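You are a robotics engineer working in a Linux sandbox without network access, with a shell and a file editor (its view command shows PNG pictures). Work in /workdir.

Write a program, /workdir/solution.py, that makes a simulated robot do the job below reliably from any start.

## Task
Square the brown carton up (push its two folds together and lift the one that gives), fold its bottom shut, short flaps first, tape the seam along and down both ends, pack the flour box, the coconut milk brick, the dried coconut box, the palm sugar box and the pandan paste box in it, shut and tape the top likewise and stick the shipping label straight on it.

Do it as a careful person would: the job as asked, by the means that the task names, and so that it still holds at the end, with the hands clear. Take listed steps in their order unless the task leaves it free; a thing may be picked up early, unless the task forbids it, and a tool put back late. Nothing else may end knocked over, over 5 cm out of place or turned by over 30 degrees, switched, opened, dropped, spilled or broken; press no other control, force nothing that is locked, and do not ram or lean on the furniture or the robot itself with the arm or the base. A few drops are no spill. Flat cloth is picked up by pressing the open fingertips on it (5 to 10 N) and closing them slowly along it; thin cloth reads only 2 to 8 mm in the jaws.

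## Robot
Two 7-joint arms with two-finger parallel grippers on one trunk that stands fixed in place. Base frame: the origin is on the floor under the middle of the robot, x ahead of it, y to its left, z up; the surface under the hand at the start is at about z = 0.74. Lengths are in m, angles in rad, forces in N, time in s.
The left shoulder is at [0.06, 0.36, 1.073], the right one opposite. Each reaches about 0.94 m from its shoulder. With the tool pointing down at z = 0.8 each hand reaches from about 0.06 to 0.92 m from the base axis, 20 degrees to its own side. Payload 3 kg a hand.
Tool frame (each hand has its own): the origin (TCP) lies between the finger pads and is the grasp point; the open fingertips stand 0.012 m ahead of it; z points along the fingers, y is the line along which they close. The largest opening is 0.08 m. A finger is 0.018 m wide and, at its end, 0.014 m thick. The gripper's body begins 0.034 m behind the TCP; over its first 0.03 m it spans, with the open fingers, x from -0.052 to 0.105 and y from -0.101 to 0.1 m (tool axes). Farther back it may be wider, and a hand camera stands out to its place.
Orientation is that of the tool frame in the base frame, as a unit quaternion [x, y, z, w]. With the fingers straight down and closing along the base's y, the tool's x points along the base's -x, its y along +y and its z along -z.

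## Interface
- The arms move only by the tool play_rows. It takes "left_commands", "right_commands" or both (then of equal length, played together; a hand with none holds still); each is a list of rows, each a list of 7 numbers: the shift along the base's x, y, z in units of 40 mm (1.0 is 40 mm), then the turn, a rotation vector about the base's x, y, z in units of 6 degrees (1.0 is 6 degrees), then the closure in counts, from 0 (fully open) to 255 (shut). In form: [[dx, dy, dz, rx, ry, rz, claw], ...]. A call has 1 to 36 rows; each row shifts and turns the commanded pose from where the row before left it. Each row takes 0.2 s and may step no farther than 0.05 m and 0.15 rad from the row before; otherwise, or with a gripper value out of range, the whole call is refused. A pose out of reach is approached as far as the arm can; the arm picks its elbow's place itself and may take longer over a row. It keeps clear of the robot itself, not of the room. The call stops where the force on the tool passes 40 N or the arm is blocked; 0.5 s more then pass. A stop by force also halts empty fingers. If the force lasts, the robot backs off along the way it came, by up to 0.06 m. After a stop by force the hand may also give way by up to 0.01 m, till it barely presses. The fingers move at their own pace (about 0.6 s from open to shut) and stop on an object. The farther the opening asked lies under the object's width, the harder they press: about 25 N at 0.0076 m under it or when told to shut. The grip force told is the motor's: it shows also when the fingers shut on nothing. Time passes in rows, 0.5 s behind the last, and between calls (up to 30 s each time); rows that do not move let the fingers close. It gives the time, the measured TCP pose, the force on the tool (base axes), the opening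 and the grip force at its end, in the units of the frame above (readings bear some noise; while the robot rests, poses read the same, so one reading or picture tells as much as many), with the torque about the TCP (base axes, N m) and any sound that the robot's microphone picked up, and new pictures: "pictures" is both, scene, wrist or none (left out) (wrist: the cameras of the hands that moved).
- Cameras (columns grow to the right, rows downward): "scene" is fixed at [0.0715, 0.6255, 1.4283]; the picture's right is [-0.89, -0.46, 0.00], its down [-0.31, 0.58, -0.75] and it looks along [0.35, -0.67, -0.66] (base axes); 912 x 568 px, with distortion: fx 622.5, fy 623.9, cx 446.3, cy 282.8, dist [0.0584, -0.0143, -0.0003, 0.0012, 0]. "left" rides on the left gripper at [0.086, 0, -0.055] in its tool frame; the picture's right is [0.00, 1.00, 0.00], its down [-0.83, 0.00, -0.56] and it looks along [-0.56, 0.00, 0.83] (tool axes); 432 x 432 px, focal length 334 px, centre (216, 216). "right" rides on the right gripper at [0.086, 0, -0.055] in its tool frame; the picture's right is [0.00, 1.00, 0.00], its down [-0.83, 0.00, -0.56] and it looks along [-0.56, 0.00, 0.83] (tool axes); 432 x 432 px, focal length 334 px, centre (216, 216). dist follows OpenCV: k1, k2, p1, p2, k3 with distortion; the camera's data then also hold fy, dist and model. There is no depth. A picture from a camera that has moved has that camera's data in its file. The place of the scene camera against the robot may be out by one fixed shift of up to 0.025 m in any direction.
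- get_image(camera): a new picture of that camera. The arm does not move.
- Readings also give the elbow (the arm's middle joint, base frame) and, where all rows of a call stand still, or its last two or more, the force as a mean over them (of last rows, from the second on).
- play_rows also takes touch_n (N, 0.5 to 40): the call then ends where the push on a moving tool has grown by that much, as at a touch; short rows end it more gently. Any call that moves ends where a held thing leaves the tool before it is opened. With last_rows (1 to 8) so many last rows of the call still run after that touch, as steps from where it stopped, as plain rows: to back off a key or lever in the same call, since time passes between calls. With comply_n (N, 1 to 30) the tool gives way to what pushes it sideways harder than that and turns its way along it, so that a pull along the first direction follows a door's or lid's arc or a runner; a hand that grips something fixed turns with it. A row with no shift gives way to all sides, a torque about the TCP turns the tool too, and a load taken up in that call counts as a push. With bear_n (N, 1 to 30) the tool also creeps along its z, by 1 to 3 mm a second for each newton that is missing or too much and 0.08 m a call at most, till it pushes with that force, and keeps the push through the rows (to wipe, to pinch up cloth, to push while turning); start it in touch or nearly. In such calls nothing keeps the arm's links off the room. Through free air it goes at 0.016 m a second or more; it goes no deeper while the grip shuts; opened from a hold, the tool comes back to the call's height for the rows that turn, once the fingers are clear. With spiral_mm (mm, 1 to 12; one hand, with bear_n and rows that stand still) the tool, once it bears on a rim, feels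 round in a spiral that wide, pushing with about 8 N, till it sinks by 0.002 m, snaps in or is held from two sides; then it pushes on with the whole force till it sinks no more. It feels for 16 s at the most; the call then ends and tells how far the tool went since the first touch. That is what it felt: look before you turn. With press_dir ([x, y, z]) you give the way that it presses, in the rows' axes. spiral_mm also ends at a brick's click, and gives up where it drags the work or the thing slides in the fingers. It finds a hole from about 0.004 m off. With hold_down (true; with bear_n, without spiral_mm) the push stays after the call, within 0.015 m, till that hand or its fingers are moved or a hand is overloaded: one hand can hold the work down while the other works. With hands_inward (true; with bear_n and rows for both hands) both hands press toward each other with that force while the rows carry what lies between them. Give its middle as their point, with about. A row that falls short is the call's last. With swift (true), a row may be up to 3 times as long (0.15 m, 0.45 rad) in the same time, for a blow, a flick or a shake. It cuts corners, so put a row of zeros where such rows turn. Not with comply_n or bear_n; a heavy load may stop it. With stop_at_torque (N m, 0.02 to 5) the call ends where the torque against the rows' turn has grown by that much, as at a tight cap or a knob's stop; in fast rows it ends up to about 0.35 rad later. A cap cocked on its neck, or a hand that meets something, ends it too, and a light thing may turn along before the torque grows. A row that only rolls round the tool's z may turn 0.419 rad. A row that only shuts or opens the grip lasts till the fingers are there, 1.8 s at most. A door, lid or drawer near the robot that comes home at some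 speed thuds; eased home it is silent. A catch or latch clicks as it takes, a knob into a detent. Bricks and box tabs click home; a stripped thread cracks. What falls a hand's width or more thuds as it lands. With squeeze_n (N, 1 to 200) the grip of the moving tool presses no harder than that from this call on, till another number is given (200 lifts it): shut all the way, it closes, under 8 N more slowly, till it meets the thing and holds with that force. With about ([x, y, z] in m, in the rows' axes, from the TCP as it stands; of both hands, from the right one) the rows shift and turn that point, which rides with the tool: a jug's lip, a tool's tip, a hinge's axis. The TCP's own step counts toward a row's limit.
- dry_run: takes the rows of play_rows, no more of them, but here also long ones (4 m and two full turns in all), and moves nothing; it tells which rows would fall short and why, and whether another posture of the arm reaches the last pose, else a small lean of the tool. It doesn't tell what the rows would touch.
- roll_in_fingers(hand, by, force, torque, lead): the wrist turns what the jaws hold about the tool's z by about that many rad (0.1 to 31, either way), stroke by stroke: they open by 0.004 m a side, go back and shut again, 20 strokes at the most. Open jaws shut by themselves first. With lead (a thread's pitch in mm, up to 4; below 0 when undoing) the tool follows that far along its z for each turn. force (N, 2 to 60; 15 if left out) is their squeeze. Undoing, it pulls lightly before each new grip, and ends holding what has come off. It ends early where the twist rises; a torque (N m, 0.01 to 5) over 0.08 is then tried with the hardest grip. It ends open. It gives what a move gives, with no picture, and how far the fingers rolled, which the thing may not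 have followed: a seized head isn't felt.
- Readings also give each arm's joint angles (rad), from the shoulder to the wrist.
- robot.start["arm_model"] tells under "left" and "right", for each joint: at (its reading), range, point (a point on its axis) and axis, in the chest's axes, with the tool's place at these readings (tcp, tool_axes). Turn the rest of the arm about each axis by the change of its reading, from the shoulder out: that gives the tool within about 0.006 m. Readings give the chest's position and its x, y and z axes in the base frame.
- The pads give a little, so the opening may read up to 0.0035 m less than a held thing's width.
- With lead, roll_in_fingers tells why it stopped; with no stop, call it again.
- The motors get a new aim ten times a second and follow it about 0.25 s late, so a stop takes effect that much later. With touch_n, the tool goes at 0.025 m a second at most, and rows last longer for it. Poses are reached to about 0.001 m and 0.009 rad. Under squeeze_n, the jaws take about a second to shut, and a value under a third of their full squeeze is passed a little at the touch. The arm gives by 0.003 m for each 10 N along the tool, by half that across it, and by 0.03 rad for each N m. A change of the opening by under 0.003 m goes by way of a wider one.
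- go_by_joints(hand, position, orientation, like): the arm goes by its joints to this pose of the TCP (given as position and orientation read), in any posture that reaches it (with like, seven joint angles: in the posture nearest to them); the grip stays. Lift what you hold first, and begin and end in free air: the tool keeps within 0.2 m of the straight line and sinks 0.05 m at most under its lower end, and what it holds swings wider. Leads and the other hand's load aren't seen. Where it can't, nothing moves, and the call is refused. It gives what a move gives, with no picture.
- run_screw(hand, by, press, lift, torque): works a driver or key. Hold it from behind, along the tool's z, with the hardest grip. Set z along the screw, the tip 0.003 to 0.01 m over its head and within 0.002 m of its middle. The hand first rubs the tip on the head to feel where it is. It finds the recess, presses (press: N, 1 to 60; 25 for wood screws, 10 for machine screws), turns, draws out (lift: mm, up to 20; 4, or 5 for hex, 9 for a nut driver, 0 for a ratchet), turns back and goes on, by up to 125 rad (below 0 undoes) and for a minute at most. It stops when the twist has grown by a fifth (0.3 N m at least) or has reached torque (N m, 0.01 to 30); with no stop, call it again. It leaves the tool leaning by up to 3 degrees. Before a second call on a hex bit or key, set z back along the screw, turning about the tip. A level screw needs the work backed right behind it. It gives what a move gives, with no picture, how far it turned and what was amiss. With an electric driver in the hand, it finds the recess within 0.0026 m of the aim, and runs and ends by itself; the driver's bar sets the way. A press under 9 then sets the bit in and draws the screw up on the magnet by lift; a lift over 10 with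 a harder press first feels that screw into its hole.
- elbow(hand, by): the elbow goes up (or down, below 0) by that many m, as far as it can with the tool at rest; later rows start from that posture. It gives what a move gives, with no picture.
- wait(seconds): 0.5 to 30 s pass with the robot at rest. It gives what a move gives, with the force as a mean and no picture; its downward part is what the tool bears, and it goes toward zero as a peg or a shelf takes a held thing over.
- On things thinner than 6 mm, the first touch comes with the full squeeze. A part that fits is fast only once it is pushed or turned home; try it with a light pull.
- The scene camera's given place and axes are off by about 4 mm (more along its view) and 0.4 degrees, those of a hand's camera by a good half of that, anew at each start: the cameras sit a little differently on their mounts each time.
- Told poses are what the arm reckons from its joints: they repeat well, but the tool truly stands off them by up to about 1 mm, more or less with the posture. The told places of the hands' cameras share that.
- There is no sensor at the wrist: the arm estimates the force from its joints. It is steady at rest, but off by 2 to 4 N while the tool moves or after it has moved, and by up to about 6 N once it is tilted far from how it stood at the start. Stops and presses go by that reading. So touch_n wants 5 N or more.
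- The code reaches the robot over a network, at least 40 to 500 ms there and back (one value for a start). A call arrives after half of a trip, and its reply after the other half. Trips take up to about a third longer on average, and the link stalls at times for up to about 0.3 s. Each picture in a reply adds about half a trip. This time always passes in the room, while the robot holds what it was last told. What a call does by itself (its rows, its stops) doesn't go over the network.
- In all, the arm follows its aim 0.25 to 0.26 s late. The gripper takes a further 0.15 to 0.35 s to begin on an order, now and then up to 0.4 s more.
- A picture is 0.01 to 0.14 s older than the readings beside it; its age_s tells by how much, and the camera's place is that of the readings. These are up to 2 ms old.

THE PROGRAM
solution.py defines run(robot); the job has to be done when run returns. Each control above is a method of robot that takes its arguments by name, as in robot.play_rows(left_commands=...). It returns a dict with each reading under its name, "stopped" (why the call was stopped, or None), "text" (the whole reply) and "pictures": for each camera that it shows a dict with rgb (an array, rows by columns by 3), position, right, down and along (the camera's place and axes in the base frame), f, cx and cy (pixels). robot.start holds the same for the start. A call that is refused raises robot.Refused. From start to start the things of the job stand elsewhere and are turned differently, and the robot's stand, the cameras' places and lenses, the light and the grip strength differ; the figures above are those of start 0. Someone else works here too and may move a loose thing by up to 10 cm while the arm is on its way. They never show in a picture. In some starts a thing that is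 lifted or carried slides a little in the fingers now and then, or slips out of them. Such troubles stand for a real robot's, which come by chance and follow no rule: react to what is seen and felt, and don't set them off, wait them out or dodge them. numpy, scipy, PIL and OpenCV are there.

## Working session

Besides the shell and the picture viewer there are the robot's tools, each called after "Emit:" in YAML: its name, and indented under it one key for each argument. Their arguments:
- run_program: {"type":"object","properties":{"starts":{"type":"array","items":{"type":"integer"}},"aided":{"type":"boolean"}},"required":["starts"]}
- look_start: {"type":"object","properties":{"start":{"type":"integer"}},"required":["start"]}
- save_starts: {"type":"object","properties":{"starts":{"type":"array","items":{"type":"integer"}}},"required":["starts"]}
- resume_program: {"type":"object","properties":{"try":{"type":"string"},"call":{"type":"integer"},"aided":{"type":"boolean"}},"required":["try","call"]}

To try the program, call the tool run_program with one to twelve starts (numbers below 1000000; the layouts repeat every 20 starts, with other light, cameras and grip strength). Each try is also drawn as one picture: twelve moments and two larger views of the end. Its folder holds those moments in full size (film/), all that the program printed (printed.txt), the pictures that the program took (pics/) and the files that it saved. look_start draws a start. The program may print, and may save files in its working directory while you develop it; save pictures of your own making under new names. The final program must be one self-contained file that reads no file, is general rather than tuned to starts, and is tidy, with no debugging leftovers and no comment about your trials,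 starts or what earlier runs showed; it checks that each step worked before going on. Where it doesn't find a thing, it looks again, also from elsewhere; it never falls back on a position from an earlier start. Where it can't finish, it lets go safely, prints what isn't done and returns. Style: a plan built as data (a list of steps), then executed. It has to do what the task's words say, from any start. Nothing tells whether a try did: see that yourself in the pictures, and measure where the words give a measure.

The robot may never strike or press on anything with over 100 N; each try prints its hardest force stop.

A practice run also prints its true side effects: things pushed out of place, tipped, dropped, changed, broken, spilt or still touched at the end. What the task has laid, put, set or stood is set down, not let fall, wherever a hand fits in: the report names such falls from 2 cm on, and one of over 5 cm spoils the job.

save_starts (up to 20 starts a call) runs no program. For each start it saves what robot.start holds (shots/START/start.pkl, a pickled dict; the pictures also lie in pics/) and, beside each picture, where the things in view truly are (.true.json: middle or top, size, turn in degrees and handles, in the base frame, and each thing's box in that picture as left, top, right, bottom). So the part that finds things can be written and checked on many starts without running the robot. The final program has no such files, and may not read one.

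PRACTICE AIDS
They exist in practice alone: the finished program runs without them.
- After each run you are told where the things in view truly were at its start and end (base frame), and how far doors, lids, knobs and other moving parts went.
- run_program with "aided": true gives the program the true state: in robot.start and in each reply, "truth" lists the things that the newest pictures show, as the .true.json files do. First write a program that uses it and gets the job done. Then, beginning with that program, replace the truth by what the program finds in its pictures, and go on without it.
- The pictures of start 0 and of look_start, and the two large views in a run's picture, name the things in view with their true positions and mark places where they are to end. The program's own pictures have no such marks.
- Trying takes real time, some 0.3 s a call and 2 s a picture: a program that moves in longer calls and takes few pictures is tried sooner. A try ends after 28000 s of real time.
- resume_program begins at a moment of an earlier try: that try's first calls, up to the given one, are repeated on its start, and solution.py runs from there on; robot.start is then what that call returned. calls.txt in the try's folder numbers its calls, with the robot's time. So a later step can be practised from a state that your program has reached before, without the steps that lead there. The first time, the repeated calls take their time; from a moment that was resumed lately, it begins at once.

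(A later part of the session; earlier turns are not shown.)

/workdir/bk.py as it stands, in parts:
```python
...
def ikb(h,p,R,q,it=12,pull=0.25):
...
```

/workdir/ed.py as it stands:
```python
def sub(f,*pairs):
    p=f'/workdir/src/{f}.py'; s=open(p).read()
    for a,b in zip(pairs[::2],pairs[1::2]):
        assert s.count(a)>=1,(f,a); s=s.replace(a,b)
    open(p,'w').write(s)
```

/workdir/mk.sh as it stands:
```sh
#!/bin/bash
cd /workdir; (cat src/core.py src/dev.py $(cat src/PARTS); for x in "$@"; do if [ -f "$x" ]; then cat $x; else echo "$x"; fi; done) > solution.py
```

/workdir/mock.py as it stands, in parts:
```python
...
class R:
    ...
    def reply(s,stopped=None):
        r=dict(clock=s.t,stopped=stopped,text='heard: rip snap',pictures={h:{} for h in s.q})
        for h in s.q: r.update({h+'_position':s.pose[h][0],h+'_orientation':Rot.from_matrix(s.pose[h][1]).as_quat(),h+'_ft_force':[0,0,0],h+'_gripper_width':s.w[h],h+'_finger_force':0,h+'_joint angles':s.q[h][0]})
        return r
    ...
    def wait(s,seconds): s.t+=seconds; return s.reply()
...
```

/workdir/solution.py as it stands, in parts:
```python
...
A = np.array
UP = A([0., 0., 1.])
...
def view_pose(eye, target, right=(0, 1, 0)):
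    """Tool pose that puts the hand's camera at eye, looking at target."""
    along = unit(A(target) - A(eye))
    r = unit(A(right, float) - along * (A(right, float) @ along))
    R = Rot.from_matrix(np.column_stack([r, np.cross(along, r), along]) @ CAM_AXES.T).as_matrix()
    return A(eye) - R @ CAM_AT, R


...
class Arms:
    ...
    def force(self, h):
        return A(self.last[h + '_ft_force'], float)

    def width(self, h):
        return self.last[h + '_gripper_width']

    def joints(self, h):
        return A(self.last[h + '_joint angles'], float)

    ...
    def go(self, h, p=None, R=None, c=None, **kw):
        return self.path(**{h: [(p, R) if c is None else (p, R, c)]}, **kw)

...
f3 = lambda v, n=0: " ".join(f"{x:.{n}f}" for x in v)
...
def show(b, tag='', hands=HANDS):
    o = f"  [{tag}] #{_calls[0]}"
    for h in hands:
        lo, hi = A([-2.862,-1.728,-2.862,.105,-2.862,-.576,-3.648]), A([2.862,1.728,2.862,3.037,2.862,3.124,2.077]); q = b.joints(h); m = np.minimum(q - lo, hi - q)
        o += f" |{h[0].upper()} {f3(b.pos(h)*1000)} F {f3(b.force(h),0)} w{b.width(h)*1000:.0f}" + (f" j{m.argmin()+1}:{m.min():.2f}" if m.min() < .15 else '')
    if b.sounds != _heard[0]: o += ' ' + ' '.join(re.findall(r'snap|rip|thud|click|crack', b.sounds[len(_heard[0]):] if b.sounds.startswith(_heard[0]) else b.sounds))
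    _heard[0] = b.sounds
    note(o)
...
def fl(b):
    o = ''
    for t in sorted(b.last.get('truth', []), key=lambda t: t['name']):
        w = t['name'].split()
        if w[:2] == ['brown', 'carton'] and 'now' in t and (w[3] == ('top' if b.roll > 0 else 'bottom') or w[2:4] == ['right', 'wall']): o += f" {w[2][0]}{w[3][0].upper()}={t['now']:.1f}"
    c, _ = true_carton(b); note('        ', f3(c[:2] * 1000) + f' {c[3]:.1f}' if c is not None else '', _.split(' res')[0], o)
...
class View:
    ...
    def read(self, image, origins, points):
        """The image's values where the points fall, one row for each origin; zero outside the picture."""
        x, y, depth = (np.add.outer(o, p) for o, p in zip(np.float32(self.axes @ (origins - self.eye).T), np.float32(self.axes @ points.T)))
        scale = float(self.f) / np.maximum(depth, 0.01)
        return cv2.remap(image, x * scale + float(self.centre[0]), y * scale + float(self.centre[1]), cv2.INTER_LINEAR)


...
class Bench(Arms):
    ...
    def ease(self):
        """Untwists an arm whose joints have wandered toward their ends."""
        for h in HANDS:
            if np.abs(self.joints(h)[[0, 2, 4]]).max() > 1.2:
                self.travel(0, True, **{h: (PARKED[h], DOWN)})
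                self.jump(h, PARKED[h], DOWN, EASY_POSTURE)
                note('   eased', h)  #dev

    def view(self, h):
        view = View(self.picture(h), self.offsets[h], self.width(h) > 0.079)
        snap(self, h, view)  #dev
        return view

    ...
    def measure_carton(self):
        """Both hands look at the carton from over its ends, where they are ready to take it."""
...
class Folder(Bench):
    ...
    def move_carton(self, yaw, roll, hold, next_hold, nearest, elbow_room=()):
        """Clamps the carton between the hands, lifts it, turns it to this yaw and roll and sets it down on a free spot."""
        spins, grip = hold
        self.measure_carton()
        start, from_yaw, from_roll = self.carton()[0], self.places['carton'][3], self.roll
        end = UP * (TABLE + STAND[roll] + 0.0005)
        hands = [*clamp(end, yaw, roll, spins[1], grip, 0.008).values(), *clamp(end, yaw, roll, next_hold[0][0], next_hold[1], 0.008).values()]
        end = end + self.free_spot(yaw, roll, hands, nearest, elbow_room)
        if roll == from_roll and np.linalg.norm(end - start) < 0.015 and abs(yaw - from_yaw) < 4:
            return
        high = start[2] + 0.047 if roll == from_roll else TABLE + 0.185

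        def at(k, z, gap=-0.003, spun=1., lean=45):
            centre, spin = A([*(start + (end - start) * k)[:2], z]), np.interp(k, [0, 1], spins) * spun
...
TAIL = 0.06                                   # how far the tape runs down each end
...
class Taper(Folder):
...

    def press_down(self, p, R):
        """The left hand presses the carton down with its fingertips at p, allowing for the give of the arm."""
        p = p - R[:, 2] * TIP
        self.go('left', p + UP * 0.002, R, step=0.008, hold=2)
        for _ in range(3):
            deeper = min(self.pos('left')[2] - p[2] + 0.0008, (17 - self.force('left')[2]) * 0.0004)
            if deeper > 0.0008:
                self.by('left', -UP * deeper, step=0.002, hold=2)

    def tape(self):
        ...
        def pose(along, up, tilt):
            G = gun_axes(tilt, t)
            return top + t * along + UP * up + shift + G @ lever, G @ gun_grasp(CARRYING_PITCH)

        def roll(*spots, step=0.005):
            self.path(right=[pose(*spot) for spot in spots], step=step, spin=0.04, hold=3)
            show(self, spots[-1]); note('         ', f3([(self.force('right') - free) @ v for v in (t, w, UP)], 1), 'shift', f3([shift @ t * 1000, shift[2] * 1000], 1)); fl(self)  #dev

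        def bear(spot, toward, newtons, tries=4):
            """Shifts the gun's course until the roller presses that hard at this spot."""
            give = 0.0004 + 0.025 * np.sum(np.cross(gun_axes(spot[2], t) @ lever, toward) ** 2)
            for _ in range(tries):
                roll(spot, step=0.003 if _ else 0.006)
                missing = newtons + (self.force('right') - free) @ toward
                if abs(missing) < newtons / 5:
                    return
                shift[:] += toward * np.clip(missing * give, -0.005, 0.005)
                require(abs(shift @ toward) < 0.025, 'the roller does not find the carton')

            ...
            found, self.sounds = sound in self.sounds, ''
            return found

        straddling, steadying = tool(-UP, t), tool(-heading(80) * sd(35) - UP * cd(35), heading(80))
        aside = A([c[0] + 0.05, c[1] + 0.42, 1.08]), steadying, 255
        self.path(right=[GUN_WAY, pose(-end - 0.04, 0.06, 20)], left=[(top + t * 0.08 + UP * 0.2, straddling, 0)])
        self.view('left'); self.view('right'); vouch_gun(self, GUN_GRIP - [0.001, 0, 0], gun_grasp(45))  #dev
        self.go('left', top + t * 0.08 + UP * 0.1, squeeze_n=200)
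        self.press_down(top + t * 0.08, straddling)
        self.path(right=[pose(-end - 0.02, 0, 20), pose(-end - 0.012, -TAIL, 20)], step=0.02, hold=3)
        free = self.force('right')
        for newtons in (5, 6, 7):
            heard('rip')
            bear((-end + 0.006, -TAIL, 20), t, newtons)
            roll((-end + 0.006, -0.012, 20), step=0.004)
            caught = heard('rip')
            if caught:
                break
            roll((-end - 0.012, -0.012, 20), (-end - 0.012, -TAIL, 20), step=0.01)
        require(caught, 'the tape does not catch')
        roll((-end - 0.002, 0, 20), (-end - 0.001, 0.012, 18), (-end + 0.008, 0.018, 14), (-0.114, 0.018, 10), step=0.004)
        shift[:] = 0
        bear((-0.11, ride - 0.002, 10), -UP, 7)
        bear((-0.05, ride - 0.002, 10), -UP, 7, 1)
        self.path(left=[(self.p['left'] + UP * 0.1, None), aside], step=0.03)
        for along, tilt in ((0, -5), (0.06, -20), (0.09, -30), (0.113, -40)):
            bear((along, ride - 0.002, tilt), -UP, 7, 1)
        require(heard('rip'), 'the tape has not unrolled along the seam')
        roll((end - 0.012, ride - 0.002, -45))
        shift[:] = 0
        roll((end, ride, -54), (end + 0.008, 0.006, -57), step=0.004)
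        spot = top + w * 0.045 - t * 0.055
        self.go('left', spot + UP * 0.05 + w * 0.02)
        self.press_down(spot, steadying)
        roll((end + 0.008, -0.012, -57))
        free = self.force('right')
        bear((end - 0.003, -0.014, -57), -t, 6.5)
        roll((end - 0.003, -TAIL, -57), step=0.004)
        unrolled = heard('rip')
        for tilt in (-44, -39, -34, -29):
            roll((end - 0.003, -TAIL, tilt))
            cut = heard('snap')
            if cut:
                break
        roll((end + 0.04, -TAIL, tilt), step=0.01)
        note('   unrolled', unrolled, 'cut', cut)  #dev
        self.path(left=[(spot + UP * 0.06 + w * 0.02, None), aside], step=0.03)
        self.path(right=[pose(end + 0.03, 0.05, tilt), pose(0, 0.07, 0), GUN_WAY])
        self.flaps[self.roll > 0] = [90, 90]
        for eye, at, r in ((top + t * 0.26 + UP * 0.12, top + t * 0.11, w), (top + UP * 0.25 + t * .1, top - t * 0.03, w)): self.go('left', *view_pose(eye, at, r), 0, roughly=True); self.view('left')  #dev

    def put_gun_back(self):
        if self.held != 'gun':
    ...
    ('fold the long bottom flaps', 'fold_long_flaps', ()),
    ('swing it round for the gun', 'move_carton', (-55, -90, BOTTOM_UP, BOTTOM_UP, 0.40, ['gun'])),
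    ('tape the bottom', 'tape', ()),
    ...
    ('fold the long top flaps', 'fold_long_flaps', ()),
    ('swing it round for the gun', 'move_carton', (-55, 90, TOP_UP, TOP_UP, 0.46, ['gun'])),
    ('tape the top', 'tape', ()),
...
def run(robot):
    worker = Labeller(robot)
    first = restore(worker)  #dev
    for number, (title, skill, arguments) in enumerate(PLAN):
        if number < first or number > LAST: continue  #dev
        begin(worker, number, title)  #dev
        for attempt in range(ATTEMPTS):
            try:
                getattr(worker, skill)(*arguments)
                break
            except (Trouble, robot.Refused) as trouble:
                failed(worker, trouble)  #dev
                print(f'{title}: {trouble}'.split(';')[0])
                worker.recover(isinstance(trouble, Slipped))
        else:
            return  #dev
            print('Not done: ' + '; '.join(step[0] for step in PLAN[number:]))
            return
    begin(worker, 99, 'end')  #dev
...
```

```bash
cd /workdir; cat mock.py mk20 mksum.py | cut -c1-240
```

```text
"""kinematic stand-in for the robot: python3 - < mock.py with LAY=n"""
import traceback,os,pickle,sys,numpy as np
sys.path.insert(0,'/workdir'); import bk
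from bk import M,ikb,fkb,Rot,A
os.makedirs(f'/tmp/mock{LAY}',exist_ok=True); os.chdir(f'/tmp/mock{LAY}')
G={}; exec(open('/workdir/solution.py').read(),G)
Lay=pickle.load(open('/workdir/layouts.pk','rb'))[LAY]
FR=[.25,.30,.35,.30,.40,.40,.30,.35,.40,.35,.25,.35,.30,.35,.35,.30,.30,.25,.40,.30][LAY]
if 'wooden pusher' in Lay: FR=round((Lay['wooden pusher']['centre'][0]-.203)*20)/20
def tr(n,d):
    t=Lay.get(n); return A([*t['centre'][:2],.74,t['yaw']]) if t else A(d)
P={n:tr(n,[FR+.25,.2,.74,0]) for n in G['BOXES']}; P['label']=tr('shipping label',0)+[0,0,0,90]
P['carton']=tr('brown carton',[FR+.15,P['flour box'][1]-.19,.74,-90]); t=Lay.get('red tape gun')
P['gun']=A([*t['handles'][0][:2],.74,t['yaw']]) if t else A([FR+.15,P['carton'][1]-.42,.74,10])
W=[None]; CUR=[None]; _b=G['begin']
def begin(b,n,t): W[0]=b; CUR[0]=t.replace('pack the ',''); _b(b,n,t)
G['begin']=begin
BX=lambda w:[([0,0,-.0735],[.02,.102,.0365]),([0,0,-.0735],[.032,.06,.0365]),([-.041,0,-.069],[.011,.018,.019]),([.095,0,-.07],[.015,.013,.015]),([0,0,-.19],[.045,.045,.09]),([0,w/2+.01,-.012],[.009,.01,.024]),([0,-w/2-.01,-.012],[.009,.01,
class R:
    class Refused(Exception): pass
    def __init__(s):
        s.q={h:M[h]['at'][None].copy() for h in ('left','right')}; s.pose={h:[a[0] for a in fkb(h,s.q[h])[:2]] for h in s.q}; s.w={h:.08 for h in s.q}; s.t=0; s.worst={}; s.start=s.reply()
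    def reply(s,stopped=None):
        r=dict(clock=s.t,stopped=stopped,text='heard: rip snap',pictures={h:{} for h in s.q})
        for h in s.q: r.update({h+'_position':s.pose[h][0],h+'_orientation':Rot.from_matrix(s.pose[h][1]).as_quat(),h+'_ft_force':[0,0,0],h+'_gripper_width':s.w[h],h+'_finger_force':0,h+'_joint angles':s.q[h][0]})
        return r
    def play_rows(s,touch_n=None,**k):
        hs=[h for h in s.q if k.get(h+'_commands')]; N=len(k[hs[0]+'_commands'])
        f=[x for x in traceback.extract_stack() if x.name not in ('path','go','by','both','travel','look','call','grip','play_rows','find')][-1]; at=f.name[:9]+':'+str(f.lineno)
        def rec(h,kind,v,p):
            key=(G['STEP'][0],h[0],at,kind[0])
            if v<s.worst.get(key,(9,))[0]: s.worst[key]=(v,kind,p.round(2))
        for i in range(N):
            for h in hs:
                r=k[h+'_commands'][i]
                assert np.linalg.norm(r[:3])*.04<=.05 and np.radians(np.linalg.norm(r[3:6])*6)<=.15,r
                p,Rm=s.pose[h]; p=p+A(r[:3])*.04; Rm=Rot.from_rotvec(np.radians(A(r[3:6])*6)).as_matrix()@Rm; s.pose[h]=[p,Rm]; s.w[h]=.08*(1-r[6]/255)
                if np.linalg.norm(r[:3])>.3 or np.linalg.norm(r[3:6])>.4 or i%3==0 or i==N-1:
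                    s.q[h],e,mg=ikb(h,p[None],Rm[None],s.q[h],it=6); lo,hi=M[h]['range'].T; j=np.minimum(s.q[h][0]-lo,hi-s.q[h][0]).argmin()+1
                    rec(h,f'j{j}',-e[0]*10 if e[0]>.004 else mg[0],p)
                    Pj=fkb(h,s.q[h])[2][0]; balls=[(p-Rm[:,2]*d,.058) for d in (.12,.16,.2,.25)]+[(Pj[4],.07),(Pj[3],.09),(p+Rm@[.095,0,-.07],.02),(p+Rm@[0,.08,-.07],.04),(p+Rm@[0,-.08,-.07],.04)]
                    rec(h,'shelf',min(np.linalg.norm(np.maximum([FR+.44-q[0],1.23-q[2],q[1]-.12],0))-r_ for q,r_ in balls)-.01,p)
                    b=W[0]
                    if b and len(b.places)>7:
                        skip=['carton']+[n for n in b.places if n in (b.held,)]+(['gun'] if 'gun' in at else [])+([CUR[0]] if G['STEP'][0] in range(13,18) else [])+(['label'] if 'label' in at or 'take_lab' in at else [])
                        rec(h,'things',b.room(G['hand_hull'](s.pose[h],s.w[h]),b.blocks(skip))-.001,p)
            if np.linalg.norm(s.pose['left'][0]-s.pose['right'][0])<.33:
                for h,o in (('left','right'),('right','left')):
                    q=(G['hand_hull'](s.pose[h],s.w[h])-s.pose[o][0])@s.pose[o][1]
                    rec('both','hands',min((lambda d:np.linalg.norm(np.maximum(d,0),axis=1)+np.minimum(d.max(1),0))(np.abs(q-c)-e).min() for c,e in BX(s.w[o]))-.006,s.pose[h][0])
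        for h in hs:
            p,Rm=s.pose[h]
            if np.linalg.norm(fkb(h,s.q[h])[0][0]-p)>.03 or G['angle_between'](fkb(h,s.q[h])[1][0],Rm)>8: s.q[h]=bk.best(h,[(p,Rm)],24)[0][1]
        s.t+=.7+.2*N
        return s.reply('touch as was asked' if touch_n==7 else None)
    def wait(s,seconds): s.t+=seconds; return s.reply()
    def get_image(s,camera): return s.reply()
class V:
    def __init__(s,*a): s.eye=np.zeros(3)
seen=set()
def vouch(b,name,place,score,tol):
    if name not in seen: seen.add(name); return P[name]
    return place
def shear(b,angles):
    c,u=b.base(); t=c+u*.07+G['UP']*.07; b.look(right=G['view_pose'](t+np.cross(u,G['UP'])*.2+G['UP']*.27,t,-u)); b.shear=52 if 2 in angles else 90
G.update(View=V,fit=lambda v,sh,pl,*a,**k:(A(pl,float),1.),table_edge=lambda v,xs,ys,side:FR+.425*(side>0),vouch=vouch,snap=lambda *a:0,require=lambda *a:0); G['Folder'].measure_shear=shear
r=R(); G['run'](r)
pickle.dump(({k:v for k,v in r.worst.items() if v[0]<0},FR,r.t,[l.strip().replace('spot ','').replace('variant ','').replace(' room ','/').replace(' ',',') for l in open('log.txt') if 'spot' in l or 'variant' in l]),open(f'/tmp/mockres{LAY}
#!/bin/bash
cd /workdir; rm -f /tmp/mockres*; echo ${@:-$(seq 0 19)} | tr ' ' '\n' | OMP_NUM_THREADS=1 xargs -P2 -I{} sh -c '(echo "LAY={}"; cat mock.py) | python3 - 2>&1 | tail -4'
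python3 mksum.py
import pickle,glob,os,re
T={}
for f in sorted(glob.glob('/tmp/mockres*.pk'),key=lambda f:int(f[12:-3])):
    w,FR,t,sp=pickle.load(open(f,'rb')); L=int(f[12:-3])
    if os.environ.get('V'): print(L,FR,round(t),' '.join(sp))
    for k,v in w.items():
        x=v[0]*(100 if k[3]=='j' else 1000)
        if x<-4:
            d=T.setdefault((k[0],k[1],k[2].split(':')[0],v[1]),[set(),{}]); d[0].add(k[2].split(':')[1]); d[1][L]=max(d[1].get(L,0),-x)
for k in sorted(T): print(*k,'@'+','.join(sorted(T[k][0])),' '.join(f'{L}:{x:.0f}' for L,x in list(T[k][1].items())[:9]),'...'*(len(T[k][1])>9))
```

```bash
cd /workdir; python3 - <<'EOF'
from ed import sub
sub('tape', "def press_down(self, p, R):", "def press_down(self, p, R, most):", "(17 - self.force", "(most - self.force",
"top + t * 0.08, straddling)", "top + t * 0.08, straddling, 28)", "(spot, steadying)", "(spot, steadying, 17)",
'''            give = 0.0004''', '''            gripped, give = self.width('right'), 0.0004''',
"if abs(missing) < newtons / 5:", "if abs(missing) < newtons / 5 or missing > 0 and self.width('right') > gripped + 0.0005:",
"for newtons in (5, 6, 7):", "for newtons in (6, 7, 8):",
"bear((-end + 0.006, -TAIL, 20), t, newtons)", "bear((-end + 0.008, -TAIL, 20), t, newtons)", "roll((-end + 0.006, -0.012, 20), step=0.004)", "roll((-end + 0.008, -0.012, 20), step=0.004)",
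"roll((end, ride, -54), (end + 0.008, 0.006, -57), step=0.004)", "roll((end, ride, -55), (end + 0.008, 0.006, -59), step=0.004)",
'''        roll((end + 0.008, -0.012, -57))
        free = self.force('right')
        bear((end - 0.003, -0.014, -57), -t, 6.5)
        roll((end - 0.003, -TAIL, -57), step=0.004)
''', '''        roll((end + 0.008, -0.012, -59))
        bear((end - 0.006, -0.014, -59), -t, 5.5, 3)
        roll((end - 0.006, -TAIL, -59), step=0.004)
''', '''(-44, -39, -34, -29):
            roll((end - 0.003, -TAIL, tilt))''', '''(-52, -46, -41, -36, -31):
            roll((end - 0.006, -TAIL, tilt))''',
'''        self.flaps[self.roll > 0] = [90, 90]
        for eye, at, r in ((top + t * 0.26 + UP * 0.12, top + t * 0.11, w), (top + UP * 0.25 + t * .1, top - t * 0.03, w)): self.go('left', *view_pose(eye, at, r), 0, roughly=True); self.view('left')  #dev
''', '''        self.flaps[self.roll > 0] = [90, 90]
        show(self, 'way')  #dev
        self.go('left', *view_pose(top + t * 0.24 + UP * 0.14, top + t * 0.11, w), 0, roughly=True); self.view('left')  #dev
''', '''            self.measure_carton()
            self.ease()
''', '''            self.measure_carton()
''', "f3([shift @ t * 1000, shift[2] * 1000], 1)); fl(self)", "f3([shift @ t * 1000, shift[2] * 1000], 1), f\"w{self.width('right')*1000:.1f}\"); fl(self)")
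sub('bench', "if np.abs(self.joints(h)[[0, 2, 4]]).max() > 1.2:", "if not self.held and (np.abs(self.joints(h)[[0, 2, 4]]) > [1.7, 1.3, 1.6]).any():")
sub('plan', "                getattr(worker", "                worker.ease()\n                getattr(worker", "(-55, -90,", "(-50, -90,", "(-55, 90,", "(-50, 90,")
s = open('mock.py').read()
s = s.replace("    def wait(s,seconds)", "    def go_by_joints(s,hand,position,orientation,like):\n        Rm=Rot.from_quat(orientation).as_matrix(); s.pose[hand]=[A(position),Rm]; s.q[hand]=ikb(hand,A(position)[None],Rm[None],A(like,float)[None],it=30)[0]; s.t+=5; return s.reply()\n    def wait(s,seconds)")
open('mock.py','w').write(s)
EOF
./mk.sh "ATTEMPTS=2; TRUST=0; LIMIT[:]=[750,2400]"; cp solution.py /tmp/sol_full.py; ./mk20 0 7
```

```text
0 r survey shelf @671 0:9 
2 r set_squar j4 @856 0:5 
8 r put_gun_b j4 @1110 0:6 
14 l take_box j4 @1143 0:73 
16 r take_box things @1160,1162 7:6 
22 r take_gun j4 @1011 0:16 
23 r put_gun_b j4 @1110 0:20 
24 l take_labe j6 @1241 7:174 
```

Emit:
run_program:
  starts: [0,4,7,13]
  aided: true

```text
start 0: the program ran to its end; ended at 706 s after 256 calls; force stops 0; side effects: none; picture: runs/065_start0/film.png
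truly, at the start (base frame, m): brown carton middle [0.381, 0.005, 0.742], turned -93.0 degrees; flour box middle [0.417, 0.195, 0.76], turned -4.0 degrees; brown carton inside top [0.336, 0.007, 0.828], turned -93.0 degrees; coconut milk brick middle [0.331, 0.293, 0.758], turned -34.0 degrees; dried coconut box middle [0.582, -0.023, 0.759], turned -81.0 degrees; palm sugar box middle [0.593, -0.243, 0.757], turned -92.0 degrees; pandan paste box middle [0.42, 0.302, 0.757], turned 89.0 degrees; shipping label middle [0.65, 0.249, 0.815], turned -60.0 degrees; carton leaflet middle [0.766, -0.047, 0.873], turned -90.0 degrees; wooden pusher middle [0.453, 0.425, 0.781], turned -90.0 degrees; brown carton back top flap middle [0.465, -0.17, 0.752], turned to 0.0 degrees (shut 90.0, open 0.0); label feeder middle [0.672, 0.262, 0.777], turned -60.0 degrees; red tape gun middle [0.522, -0.385, 0.769], turned -2.0 degrees; crank handle middle [0.34, 0.476, 0.753], turned 0.0 degrees; brown carton front top flap middle [0.475, 0.0, 0.742], turned to 0.0 degrees (shut 90.0, open 0.0); brown carton back wall middle [0.372, -0.165, 0.752], turned to 178.0 degrees (shut 90.0, open 0.0)
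truly, at the end (base frame, m): brown carton middle [0.468, -0.108, 0.792], turned -90.0 degrees; flour box middle [0.397, -0.015, 0.767], turned 0.0 degrees; brown carton inside top [0.381, -0.107, 0.748], turned -90.0 degrees; coconut milk brick middle [0.409, -0.188, 0.765], turned 0.0 degrees; dried coconut box middle [0.404, -0.108, 0.763], turned 0.0 degrees; palm sugar box middle [0.593, -0.243, 0.757], turned -92.0 degrees; pandan paste box middle [0.42, 0.302, 0.757], turned 89.0 degrees; shipping label middle [0.65, 0.249, 0.815], turned -60.0 degrees; brown carton right top flap middle [0.38, -0.23, 0.882], turned to -1.3 degrees (shut 90.0, open 0.0); wooden pusher middle [0.453, 0.425, 0.781], turned -90.0 degrees; red tape gun middle [0.526, -0.385, 0.769], turned -1.0 degrees; brown carton right wall middle [0.38, -0.229, 0.792], turned to 89.9 degrees (shut 90.0, open 0.0); crank handle middle [0.34, 0.476, 0.753], turned 0.0 degrees; brown carton front top flap middle [0.469, -0.108, 0.886], turned to -1.5 degrees (shut 90.0, open 0.0); brown carton left top flap middle [0.382, 0.014, 0.882], turned to -0.0 degrees (shut 90.0, open 0.0); brown carton back top flap middle [0.295, -0.107, 0.886], turned to 1.1 degrees (shut 90.0, open 0.0)
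truly, parts that move: brown carton back top flap turns from 90 (shut) to 0 (open) degrees: 0 at the start, 0 to 5.5 on the way, 1.1 at the end; brown carton front top flap turns from 90 (shut) to 0 (open) degrees: 0 at the start, -1.9 to 3 on the way, -1.5 at the end; brown carton back wall turns from 90 (shut) to 0 (open) degrees: 178 at the start, 47 to 178 on the way, 90.1 at the end; brown carton left wall turns from 90 (shut) to 0 (open) degrees: 2 at the start, 2 to 133 on the way, 89.9 at the end; brown carton left top flap turns from 90 (shut) to 0 (open) degrees: 0 at the start, 0 to 0 on the way, -0 at the end; brown carton back bottom flap turns from 90 (shut) to 0 (open) degrees: 0 at the start, 0 to 90.2 on the way, 89.9 at the end; brown carton left bottom flap turns from 90 (shut) to 0 (open) degrees: 0 at the start, 0 to 110.1 on the way, 89.7 at the end; brown carton right wall turns from 90 (shut) to 0 (open) degrees: 2 at the start, 2 to 92.1 on the way, 89.9 at the end
pack the palm sugar box: stopped in row 5 (right hand): the arm was blocked (forearm on something outside)
pack the palm sugar box: stopped in row 5 (right hand): the arm was blocked (forearm on something outside)

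start 4: the program ran to its end; ended at 1242 s after 398 calls; force stops 0; side effects: none; picture: runs/065_start4/film.png
truly, at the start (base frame, m): brown carton middle [0.518, -0.103, 0.742], turned -90.0 degrees; flour box middle [0.556, 0.106, 0.76], turned 20.0 degrees; brown carton inside top [0.473, -0.103, 0.828], turned -90.0 degrees; coconut milk brick middle [0.492, 0.274, 0.758], turned -14.0 degrees; dried coconut box middle [0.75, 0.028, 0.759], turned -112.0 degrees; palm sugar box middle [0.741, -0.165, 0.757], turned 2.0 degrees; pandan paste box middle [0.663, 0.21, 0.757], turned -151.0 degrees; shipping label middle [0.79, 0.185, 0.815], turned -59.0 degrees; wooden pusher middle [0.603, 0.325, 0.781], turned -90.0 degrees; brown carton back top flap middle [0.612, -0.273, 0.752], turned to 0.0 degrees (shut 90.0, open 0.0); brown carton front top flap middle [0.612, -0.103, 0.742], turned to 0.0 degrees (shut 90.0, open 0.0); brown carton back wall middle [0.518, -0.273, 0.752], turned to 178.0 degrees (shut 90.0, open 0.0); brown carton left top flap middle [0.608, -0.068, 0.749], turned to 0.0 degrees (shut 90.0, open 0.0); crank handle middle [0.49, 0.376, 0.753], turned 0.0 degrees; carton leaflet middle [0.932, -0.185, 0.873], turned -90.0 degrees; brown carton left wall middle [0.518, -0.068, 0.749], turned to 2.0 degrees (shut 90.0, open 0.0)
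truly, at the end (base frame, m): brown carton middle [0.572, -0.058, 0.792], turned -54.0 degrees; shipping label middle [0.537, -0.082, 0.845], turned -145.0 degrees; crank handle middle [0.49, 0.376, 0.753], turned 0.0 degrees; brown carton right top flap middle [0.548, -0.173, 0.839], turned to 89.7 degrees (shut 90.0, open 0.0); wooden pusher middle [0.603, 0.325, 0.781], turned -90.0 degrees; brown carton back top flap middle [0.466, -0.135, 0.843], turned to 89.7 degrees (shut 90.0, open 0.0); brown carton back wall middle [0.431, -0.16, 0.792], turned to 90.2 degrees (shut 90.0, open 0.0); brown carton right wall middle [0.573, -0.208, 0.792], turned to 89.8 degrees (shut 90.0, open 0.0); red tape gun middle [0.651, -0.477, 0.769], turned 13.0 degrees; brown carton front top flap middle [0.537, -0.083, 0.843], turned to 89.9 degrees (shut 90.0, open 0.0); pinned roller middle [0.544, 0.57, 0.763], turned -180.0 degrees; brown carton left wall middle [0.431, -0.01, 0.792], turned to 89.8 degrees (shut 90.0, open 0.0); brown carton left top flap middle [0.456, -0.045, 0.839], turned to 89.7 degrees (shut 90.0, open 0.0)
truly, parts that move: brown carton back top flap turns from 90 (shut) to 0 (open) degrees: 0 at the start, 0 to 90.1 on the way, 89.7 at the end; brown carton front top flap turns from 90 (shut) to 0 (open) degrees: 0 at the start, -1.5 to 90 on the way, 89.9 at the end; brown carton back wall turns from 90 (shut) to 0 (open) degrees: 178 at the start, 47.3 to 178 on the way, 90.2 at the end; brown carton left top flap turns from 90 (shut) to 0 (open) degrees: 0 at the start, -0.9 to 104 on the way, 89.7 at the end; brown carton left wall turns from 90 (shut) to 0 (open) degrees: 2 at the start, 2 to 132.7 on the way, 89.8 at the end; brown carton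 left bottom flap turns from 90 (shut) to 0 (open) degrees: 0 at the start, 0 to 115.9 on the way, 89.7 at the end; brown carton front bottom flap turns from 90 (shut) to 0 (open) degrees: 0 at the start, 0 to 90.3 on the way, 90 at the end; brown carton back bottom flap turns from 90 (shut) to 0 (open) degrees: 0 at the start, 0 to 90.3 on the way, 90 at the end

start 7: the program ran to its end; ended at 625 s after 227 calls; force stops 0; side effects: kit milk is still touched; picture: runs/065_start7/film.png
truly, at the start (base frame, m): flour box middle [0.463, 0.167, 0.76], turned 174.0 degrees; brown carton inside top [0.388, -0.046, 0.828], turned -93.0 degrees; coconut milk brick middle [0.472, 0.273, 0.758], turned 147.0 degrees; dried coconut box middle [0.663, -0.008, 0.759], turned -99.0 degrees; palm sugar box middle [0.662, -0.243, 0.757], turned -94.0 degrees; pandan paste box middle [0.644, 0.097, 0.757], turned -15.0 degrees; shipping label middle [0.619, 0.264, 0.815], turned -105.0 degrees; wooden pusher middle [0.503, 0.375, 0.781], turned -90.0 degrees; brown carton back top flap middle [0.519, -0.223, 0.752], turned to 0.0 degrees (shut 90.0, open 0.0); label feeder middle [0.644, 0.258, 0.777], turned -105.0 degrees; brown carton front top flap middle [0.527, -0.053, 0.742], turned to 0.0 degrees (shut 90.0, open 0.0); brown carton left top flap middle [0.525, -0.018, 0.749], turned to 0.0 degrees (shut 90.0, open 0.0); brown carton back wall middle [0.425, -0.218, 0.752], turned to 178.0 degrees (shut 90.0, open 0.0); carton leaflet middle [0.827, -0.112, 0.873], turned -89.0 degrees; crank handle middle [0.39, 0.426, 0.753], turned 0.0 degrees; brown carton left wall middle [0.435, -0.013, 0.749], turned to 2.0 degrees (shut 90.0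, open 0.0)
truly, at the end (base frame, m): brown carton middle [0.546, -0.141, 0.792], turned -90.0 degrees; flour box middle [0.466, -0.068, 0.767], turned -161.0 degrees; brown carton inside top [0.459, -0.141, 0.748], turned -90.0 degrees; coconut milk brick middle [0.399, 0.33, 1.065], turned 180.0 degrees; dried coconut box middle [0.663, -0.008, 0.759], turned -99.0 degrees; palm sugar box middle [0.662, -0.243, 0.757], turned -94.0 degrees; pandan paste box middle [0.644, 0.097, 0.757], turned -15.0 degrees; shipping label middle [0.619, 0.264, 0.815], turned -105.0 degrees; brown carton right top flap middle [0.46, -0.264, 0.882], turned to -1.5 degrees (shut 90.0, open 0.0); wooden pusher middle [0.503, 0.375, 0.781], turned -90.0 degrees; brown carton right wall middle [0.459, -0.263, 0.792], turned to 89.9 degrees (shut 90.0, open 0.0); red tape gun middle [0.517, -0.476, 0.769], turned 10.0 degrees; crank handle middle [0.39, 0.426, 0.753], turned 0.0 degrees; brown carton back top flap middle [0.373, -0.141, 0.886], turned to 1.2 degrees (shut 90.0, open 0.0); brown carton front top flap middle [0.546, -0.141, 0.886], turned to 0.3 degrees (shut 90.0, open 0.0); thumb nut middle [0.363, 0.523, 0.754], turned 90.0 degrees
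truly, parts that move: brown carton back top flap turns from 90 (shut) to 0 (open) degrees: 0 at the start, -0.2 to 5.6 on the way, 1.2 at the end; brown carton front top flap turns from 90 (shut) to 0 (open) degrees: 0 at the start, 0 to 3.2 on the way, 0.3 at the end; brown carton left top flap turns from 90 (shut) to 0 (open) degrees: 0 at the start, 0 to 0 on the way, -0 at the end; brown carton back wall turns from 90 (shut) to 0 (open) degrees: 178 at the start, 46.9 to 178 on the way, 90.1 at the end; brown carton left wall turns from 90 (shut) to 0 (open) degrees: 2 at the start, 2 to 133.1 on the way, 89.9 at the end; brown carton back bottom flap turns from 90 (shut) to 0 (open) degrees: 0 at the start, 0 to 90.3 on the way, 90 at the end; brown carton front bottom flap turns from 90 (shut) to 0 (open) degrees: 0 at the start, 0 to 90.3 on the way, 90 at the end; brown carton left bottom flap turns from 90 (shut) to 0 (open) degrees: 0 at the start, 0 to 113.1 on the way, 89.7 at the end
pack the coconut milk brick: the fingers have missed the coconut milk brick
pack the coconut milk brick: stopped in row 11 (left hand): the arm was blocked (forearm on something outside)

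start 13: the program ran to its end; ended at 577 s after 199 calls; force stops 3, the hardest at 58 N; side effects: kit flour broken; picture: runs/065_start13/film.png
truly, at the start (base frame, m): flour box middle [0.435, 0.137, 0.76], turned -23.0 degrees; brown carton inside top [0.484, -0.062, 0.828], turned -95.0 degrees; coconut milk brick middle [0.435, 0.283, 0.758], turned -148.0 degrees; dried coconut box middle [0.732, 0.083, 0.759], turned -84.0 degrees; palm sugar box middle [0.717, -0.248, 0.757], turned 24.0 degrees; pandan paste box middle [0.538, 0.247, 0.757], turned -115.0 degrees; shipping label middle [0.634, 0.242, 0.815], turned -94.0 degrees; label feeder middle [0.66, 0.24, 0.777], turned -94.0 degrees; wooden pusher middle [0.553, 0.375, 0.781], turned -90.0 degrees; brown carton back wall middle [0.514, -0.235, 0.752], turned to 178.0 degrees (shut 90.0, open 0.0); brown carton back bottom flap middle [0.421, -0.227, 0.752], turned to 0.0 degrees (shut 90.0, open 0.0); brown carton right wall middle [0.511, -0.27, 0.745], turned to 2.0 degrees (shut 90.0, open 0.0); brown carton back top flap middle [0.608, -0.243, 0.752], turned to 0.0 degrees (shut 90.0, open 0.0); brown carton right bottom flap middle [0.421, -0.262, 0.745], turned to -0.0 degrees (shut 90.0, open 0.0); brown carton right top flap middle [0.601, -0.277, 0.745], turned to -0.0 degrees (shut 90.0, open 0.0); brown carton front bottom flap middle [0.435, -0.057, 0.742], turned to 0.0 degrees (shut 90.0, open 0.0)
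truly, at the end (base frame, m): brown carton middle [0.579, -0.064, 0.792], turned -89.0 degrees; flour box middle [0.41, 0.137, 0.756], turned -22.0 degrees; brown carton inside top [0.492, -0.066, 0.748], turned -89.0 degrees; coconut milk brick middle [0.435, 0.283, 0.758], turned -148.0 degrees; dried coconut box middle [0.732, 0.083, 0.759], turned -84.0 degrees; palm sugar box middle [0.717, -0.248, 0.757], turned 24.0 degrees; shipping label middle [0.634, 0.242, 0.815], turned -94.0 degrees; brown carton right top flap middle [0.495, -0.187, 0.882], turned to 1.4 degrees (shut 90.0, open 0.0); crank handle middle [0.44, 0.426, 0.753], turned 0.0 degrees; wooden pusher middle [0.553, 0.375, 0.781], turned -90.0 degrees; brown carton left top flap middle [0.489, 0.055, 0.882], turned to 0.9 degrees (shut 90.0, open 0.0); red tape gun middle [0.567, -0.449, 0.769], turned 16.0 degrees; thumb nut middle [0.413, 0.523, 0.754], turned 90.0 degrees; brown carton right wall middle [0.495, -0.188, 0.792], turned to 89.9 degrees (shut 90.0, open 0.0); brown carton back top flap middle [0.406, -0.068, 0.886], turned to 0.3 degrees (shut 90.0, open 0.0); brown carton left wall middle [0.489, 0.056, 0.792], turned to 89.9 degrees (shut 90.0, open 0.0)
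truly, parts that move: brown carton back wall turns from 90 (shut) to 0 (open) degrees: 178 at the start, 46.9 to 178 on the way, 90.1 at the end; brown carton back bottom flap turns from 90 (shut) to 0 (open) degrees: 0 at the start, 0 to 90.2 on the way, 90 at the end; brown carton right wall turns from 90 (shut) to 0 (open) degrees: 2 at the start, 2 to 133.1 on the way, 89.9 at the end; brown carton back top flap turns from 90 (shut) to 0 (open) degrees: 0 at the start, 0 to 5.4 on the way, 0.3 at the end; brown carton right bottom flap turns from 90 (shut) to 0 (open) degrees: -0 at the start, -0.1 to 111.3 on the way, 89.8 at the end; brown carton right top flap turns from 90 (shut) to 0 (open) degrees: -0 at the start, -0.1 to 1.4 on the way, 1.4 at the end; brown carton front bottom flap turns from 90 (shut) to 0 (open) degrees: 0 at the start, 0 to 90.3 on the way, 90 at the end; brown carton left bottom flap turns from 90 (shut) to 0 (open) degrees: 0 at the start, 0 to 113.1 on the way, 89.8 at the end
push the folds together: stopped in row 12 (right hand): the force on the tool passed its limit at 45 N (the readings are from after the stop)
turn it top up: stopped in row 3 (right hand): the force on the tool passed its limit at 40 N (the readings are from after the stop)
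turn it top up: stopped in row 25 (left hand): the force on the tool passed its limit at 58 N (the readings are from after the stop)
```

```bash
cd /workdir; ./lg2 065 'TROUBLE|unrolled|^[0-9]|WATCH' 6 200
```

```text
== 065_start0
13 pack the flour box #174 t=514 real=555
14 pack the coconut milk brick #197 t=569 real=603
15 pack the dried coconut box #216 t=619 real=643
16 pack the palm sugar box #232 t=658 real=674
TROUBLE ['pack:1206', 'take_box:1160', 'go:179', 'path:166'] stopped in row 5 (right hand): the arm was blocked (forearm on something outside)
TROUBLE ['pack:1206', 'take_box:1160', 'go:179', 'path:166'] stopped in row 5 (right hand): the arm was blocked (forearm on something outside)
== 065_start4
22 tape the top #304 t=975 real=970
   unrolled True cut True
23 put the gun back #353 t=1114 real=1190
24 stick the label on #358 t=1129 real=1209
25 take the hands away #395 t=1226 real=1323
99 end #398 t=1242 real=1334
== 065_start7
11 turn it top up #159 t=482 real=516
12 set it clear of the boxes #169 t=505 real=538
13 pack the flour box #172 t=508 real=542
14 pack the coconut milk brick #195 t=562 real=592
TROUBLE ['pack:1206', 'take_box:1164', 'require:551'] the fingers have missed the coconut milk brick
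TROUBLE ['pack:1207', 'stow:1186', 'by:182', 'go:179', 'path:166'] stopped in row 11 (left hand): the arm was blocked (forearm on something outside)
== 065_start13
8 put the gun back #146 t=445 real=478
9 swing it back #151 t=458 real=492
10 turn it on its side #161 t=484 real=515
11 turn it top up #171 t=509 real=536
TROUBLE ['move_carton:911', 'both:783', 'path:166'] stopped in row 3 (right hand): the force on the tool passed its limit at 40 N
TROUBLE ['move_carton:904', 'both:783', 'path:166'] stopped in row 25 (left hand): the force on the tool passed its limit at 58 N
```

View /workdir/runs/065_start4/film.png

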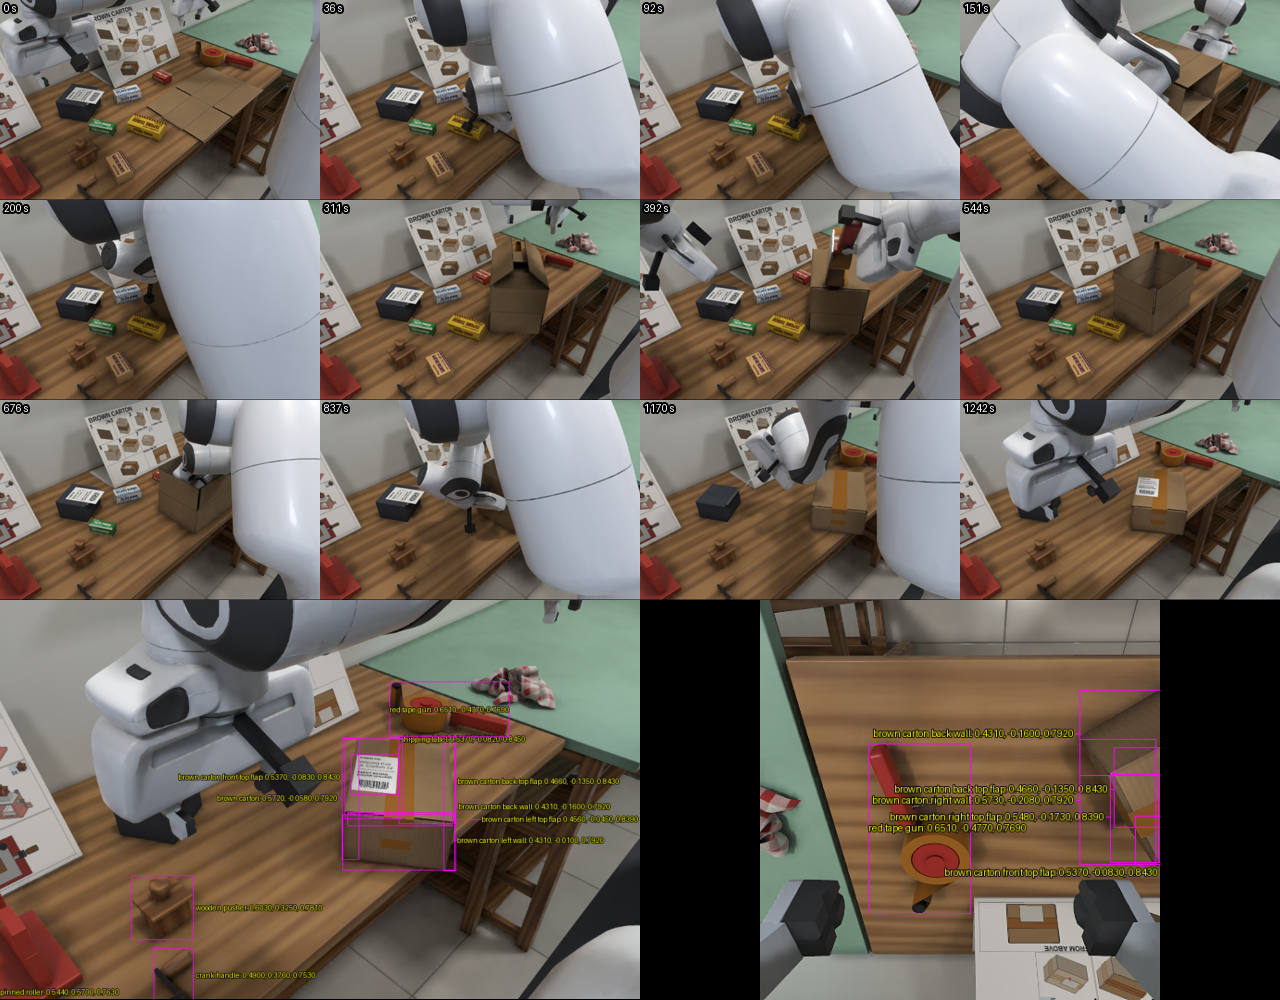

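```bash
cd /workdir; cp -r src bak/1103; ./lg2 065 'unrolled|eased|!!|SHORT' 30 110; for s in 0 7; do sed -n '/^13 pack/,$p' runs/065_start$s/log.txt | cut -c1-150 | sed 's/|L 400 330 1080 F [-0-9 ]* w80//; s/|R 420 -420 1080 F [-0-9 ]* w80//'; done
```

```text
== 065_start0
   carton 0.28 @ 375 -85 -93 err -3.1 -0.0 0.2 !! z 89 up 0.00 res 1 rW=89 (s10)
   carton 0.25 @ 433 -76 -100 err -3.3 -4.0 -0.8 !! z 136 up -1.00 res 2 bW=88 lW=92 rW=92 bB=50 fB=49 (s16)
   unrolled True cut True
   eased right
   eased left
   carton 0.18 @ 380 -117 -91 err 0.5 -3.8 -0.6 !! z 52 up 1.00 res 1 rW=90 (s38)
   eased left
   carton 0.20 @ 380 -110 -91 err -0.9 -2.9 -0.2 !! z 52 up 1.00 res 1 rW=90 (s44)
== 065_start4
   eased left
   unrolled False cut True
   carton 0.27 @ 513 -130 -91 err 0.5 -3.1 -0.4 !! z 52 up 1.00 res 1 rW=90 (s38)
   carton 0.25 @ 514 -122 -91 err 0.5 -3.0 -0.2 !! z 52 up 1.00 res 1 rW=90 (s41)
   carton 0.24 @ 514 -123 -91 err 0.5 -3.3 -0.4 !! z 52 up 1.00 res 1 rW=90 (s44)
   carton 0.27 @ 515 -123 -91 err 0.6 -4.0 -0.4 !! z 52 up 1.00 res 1 rW=90 (s47)
   carton 0.24 @ 515 -123 -91 err 0.4 -3.6 -0.5 !! z 52 up 1.00 res 1 rW=90 (s50)
   unrolled True cut True
   eased left
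   carton 0.29 @ 483 -122 -55 err -19.2 -13.0 -0.4 !! z 52 up 1.00 res 1 rW=90 (s75)
   eased left
== 065_start7
   eased left
   eased right
   carton 0.28 @ 473 -103 -100 err -2.5 -2.3 -0.3 !! z 136 up -1.00 res 3 bW=88 lW=92 rW=92 bB=50 fB=50 (s16)
   unrolled True cut True
   eased right
   carton 0.21 @ 461 -146 -90 err 2.3 -5.5 -0.3 !! z 52 up 1.00 res 1 rW=90 (s38)
== 065_start13
   carton 0.25 @ 479 -96 -49 err 0.6 1.8 1.8 !! z 136 up -1.00 res 1 rW=90 bB=48 lB=87 rB=87 fB=48 (s20)
   unrolled True cut True
13 pack the flour box #174 t=514 real=555
   carton 0.27 @ 379 -114 -91 err -0.8 -2.2 -0.5 z 52 up 1.00 res 1 rW=90 (s35)
   flour box 1.10 @ 416 195 -4 err -1.1 -0.4 0.4 z 20 (s36)
   variant left (0, 0) 10
  [gripped] #183 |L 428 194 776 F 2 -1 0 w53 |R 419 -423 1080 F 2 -1 -0 w80
  [in] #187 |L 407 -92 799 F 1 -0 -2 w53 |R 419 -422 1080 F 1 0 0 w80
STOPPED stopped in row 11 (left hand): the force on the tool changed by as much as was asked; the commanded pose now lies on the row's line, as far al
  [set] #188 |L 407 -92 782 F 0 -0 -2 w53 |R 419 -422 1080 F 2 0 0 w80
  [pushed] #193 |L 408 -119 785 F 0 -1 0 w80 |R 419 -422 1080 F 2 -1 -0 w80
   carton 0.18 @ 380 -117 -91 err 0.5 -3.8 -0.6 !! z 52 up 1.00 res 1 rW=90 (s38)
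   flour box 0.79 @ 393 -39 9 err -0.5 -0.6 0.5 z 27 (s38)
14 pack the coconut milk brick #197 t=569 real=603
   coconut m 1.04 @ 330 293 -35 err -0.9 -0.2 -0.7 z 18 (s39)
   variant left (0, 0) 9
  [gripped] #202 |L 330 293 772 F -2 -1 -2 w50 |R 419 -422 1080 F 1 -1 1 w80
  [in] #206 |L 409 -141 795 F -2 1 -2 w50 |R 419 -422 1080 F 0 0 -0 w80
STOPPED stopped in row 10 (left hand): the force on the tool changed by as much as was asked; the commanded pose now lies on the row's line, as far al
  [set] #207 |L 408 -142 780 F -1 -1 -2 w50 |R 419 -423 1080 F 0 0 -1 w80
  [pushed] #212 |L 409 -108 781 F -0 1 -0 w80 |R 419 -423 1080 F 1 -1 -1 w80
   carton 0.18 @ 382 -106 -90 err 0.6 1.9 0.0 z 52 up 1.00 res 1 rW=90 (s41)
   coconut m 0.77 @ 408 -188 -0 err -1.1 -0.3 -0.4 z 25 (s41)
15 pack the dried coconut box #216 t=619 real=643
   eased left
   dried coc 1.26 @ 580 -22 -81 err -2.2 0.9 0.1 z 19 (s42)
   variant right (0, 6) 7
  [gripped] #223  |R 578 -28 775 F 1 -1 -0 w56
  [in] #227  |R 408 -108 794 F 1 0 -1 w56
STOPPED stopped in row 11 (right hand): the force on the tool changed by as much as was asked; the commanded pose now lies on the row's line, as far a
  [set] #228  |R 408 -108 775 F 2 1 0 w55
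   carton 0.20 @ 380 -110 -91 err -0.9 -2.9 -0.2 !! z 52 up 1.00 res 1 rW=90 (s44)
   dried coc 1.20 @ 402 -108 0 err -1.8 -0.0 0.2 z 23 (s44)
16 pack the palm sugar box #232 t=658 real=674
      tipped? (0.07, 0.034, 0.052) 0.59
      tipped? (0.052, 0.034, 0.07) 0.58
   palm suga 0.85 @ 591 -244 -92 err -1.5 -0.7 0.2 z 17 (s45)
   variant right (0, 6) 8
STOPPED stopped in row 5 (right hand): the arm was blocked (forearm on something outside); the commanded pose is now the measured one
TROUBLE ['pack:1206', 'take_box:1160', 'go:179', 'path:166'] stopped in row 5 (right hand): the arm was blocked (forearm on something outside); the co
  [trouble] #236  |R 596 -240 798 F 1 -1 1 w71
      tipped? (0.07, 0.034, 0.052) 0.56
      tipped? (0.052, 0.034, 0.07) 0.59
   palm suga 0.90 @ 591 -244 -92 err -1.5 -0.7 0.2 z 17 (s46)
   variant right (0, 6) 8
STOPPED stopped in row 5 (right hand): the arm was blocked (forearm on something outside); the commanded pose is now the measured one
TROUBLE ['pack:1206', 'take_box:1160', 'go:179', 'path:166'] stopped in row 5 (right hand): the arm was blocked (forearm on something outside); the co
  [trouble] #248  |R 598 -242 787 F 0 -0 -1 w71
13 pack the flour box #172 t=508 real=542
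   carton 0.31 @ 459 -141 -90 err -0.7 -1.3 -0.0 z 52 up 1.00 res 1 rW=90 (s35)
   flour box 1.07 @ 463 165 -6 err 0.4 -2.1 -0.1 z 20 (s36)
   variant left (0, 0) 10
  [gripped] #181 |L 478 163 778 F -0 0 1 w53 |R 420 -420 1079 F -1 2 1 w80
  [in] #185 |L 488 -120 800 F -0 0 -1 w53 |R 420 -420 1079 F 0 2 -0 w80
STOPPED stopped in row 11 (left hand): the force on the tool changed by as much as was asked; the commanded pose now lies on the row's line, as far al
  [set] #186 |L 488 -120 784 F -2 1 1 w53 |R 420 -420 1079 F -2 1 -2 w80
  [pushed] #191 |L 488 -147 786 F -1 -1 0 w80 |R 420 -420 1079 F -0 1 0 w80
   carton 0.21 @ 461 -146 -90 err 2.3 -5.5 -0.3 !! z 52 up 1.00 res 1 rW=90 (s38)
   flour box 0.97 @ 467 -69 20 err 1.4 -2.2 0.8 z 27 (s38)
14 pack the coconut milk brick #195 t=562 real=592
   coconut m 1.23 @ 472 271 -33 err -0.2 -1.9 0.1 z 18 (s39)
   variant left (0, 0) 9
  [gripped] #200 |L 472 271 772 F -1 -0 2 w0 |R 420 -420 1079 F -2 1 -1 w80
TROUBLE ['pack:1206', 'take_box:1164', 'require:551'] the fingers have missed the coconut milk brick
  [trouble] #200 |L 472 271 772 F -1 -0 2 w0 |R 420 -420 1079 F -2 1 -1 w80
      tipped? (0.05, 0.036, 0.08) 0.84
      tipped? (0.08, 0.036, 0.05) 0.76
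   coconut m 0.89 @ 397 319 -33 err -0.4 -1.5 0.1 z 18 (s40)
   coconut m 1.20 @ 397 319 -33 err 0.0 -1.5 0.1 z 18 (s41)
   variant left (0, 0) 9
  [gripped] #215 |L 398 318 773 F -0 -0 -1 w50 |R 420 -420 1081 F -1 0 0 w80
  [in] #219 |L 488 -169 795 F 0 -2 -2 w50 |R 420 -420 1081 F 0 1 -0 w80
STOPPED stopped in row 11 (left hand): the arm was blocked (forearm on something outside); the commanded pose is now the measured one
TROUBLE ['pack:1207', 'stow:1186', 'by:182', 'go:179', 'path:166'] stopped in row 11 (left hand): the arm was blocked (forearm on something outside); 
  [trouble] #220 |L 492 -171 784 F 0 -2 -2 w50 
```

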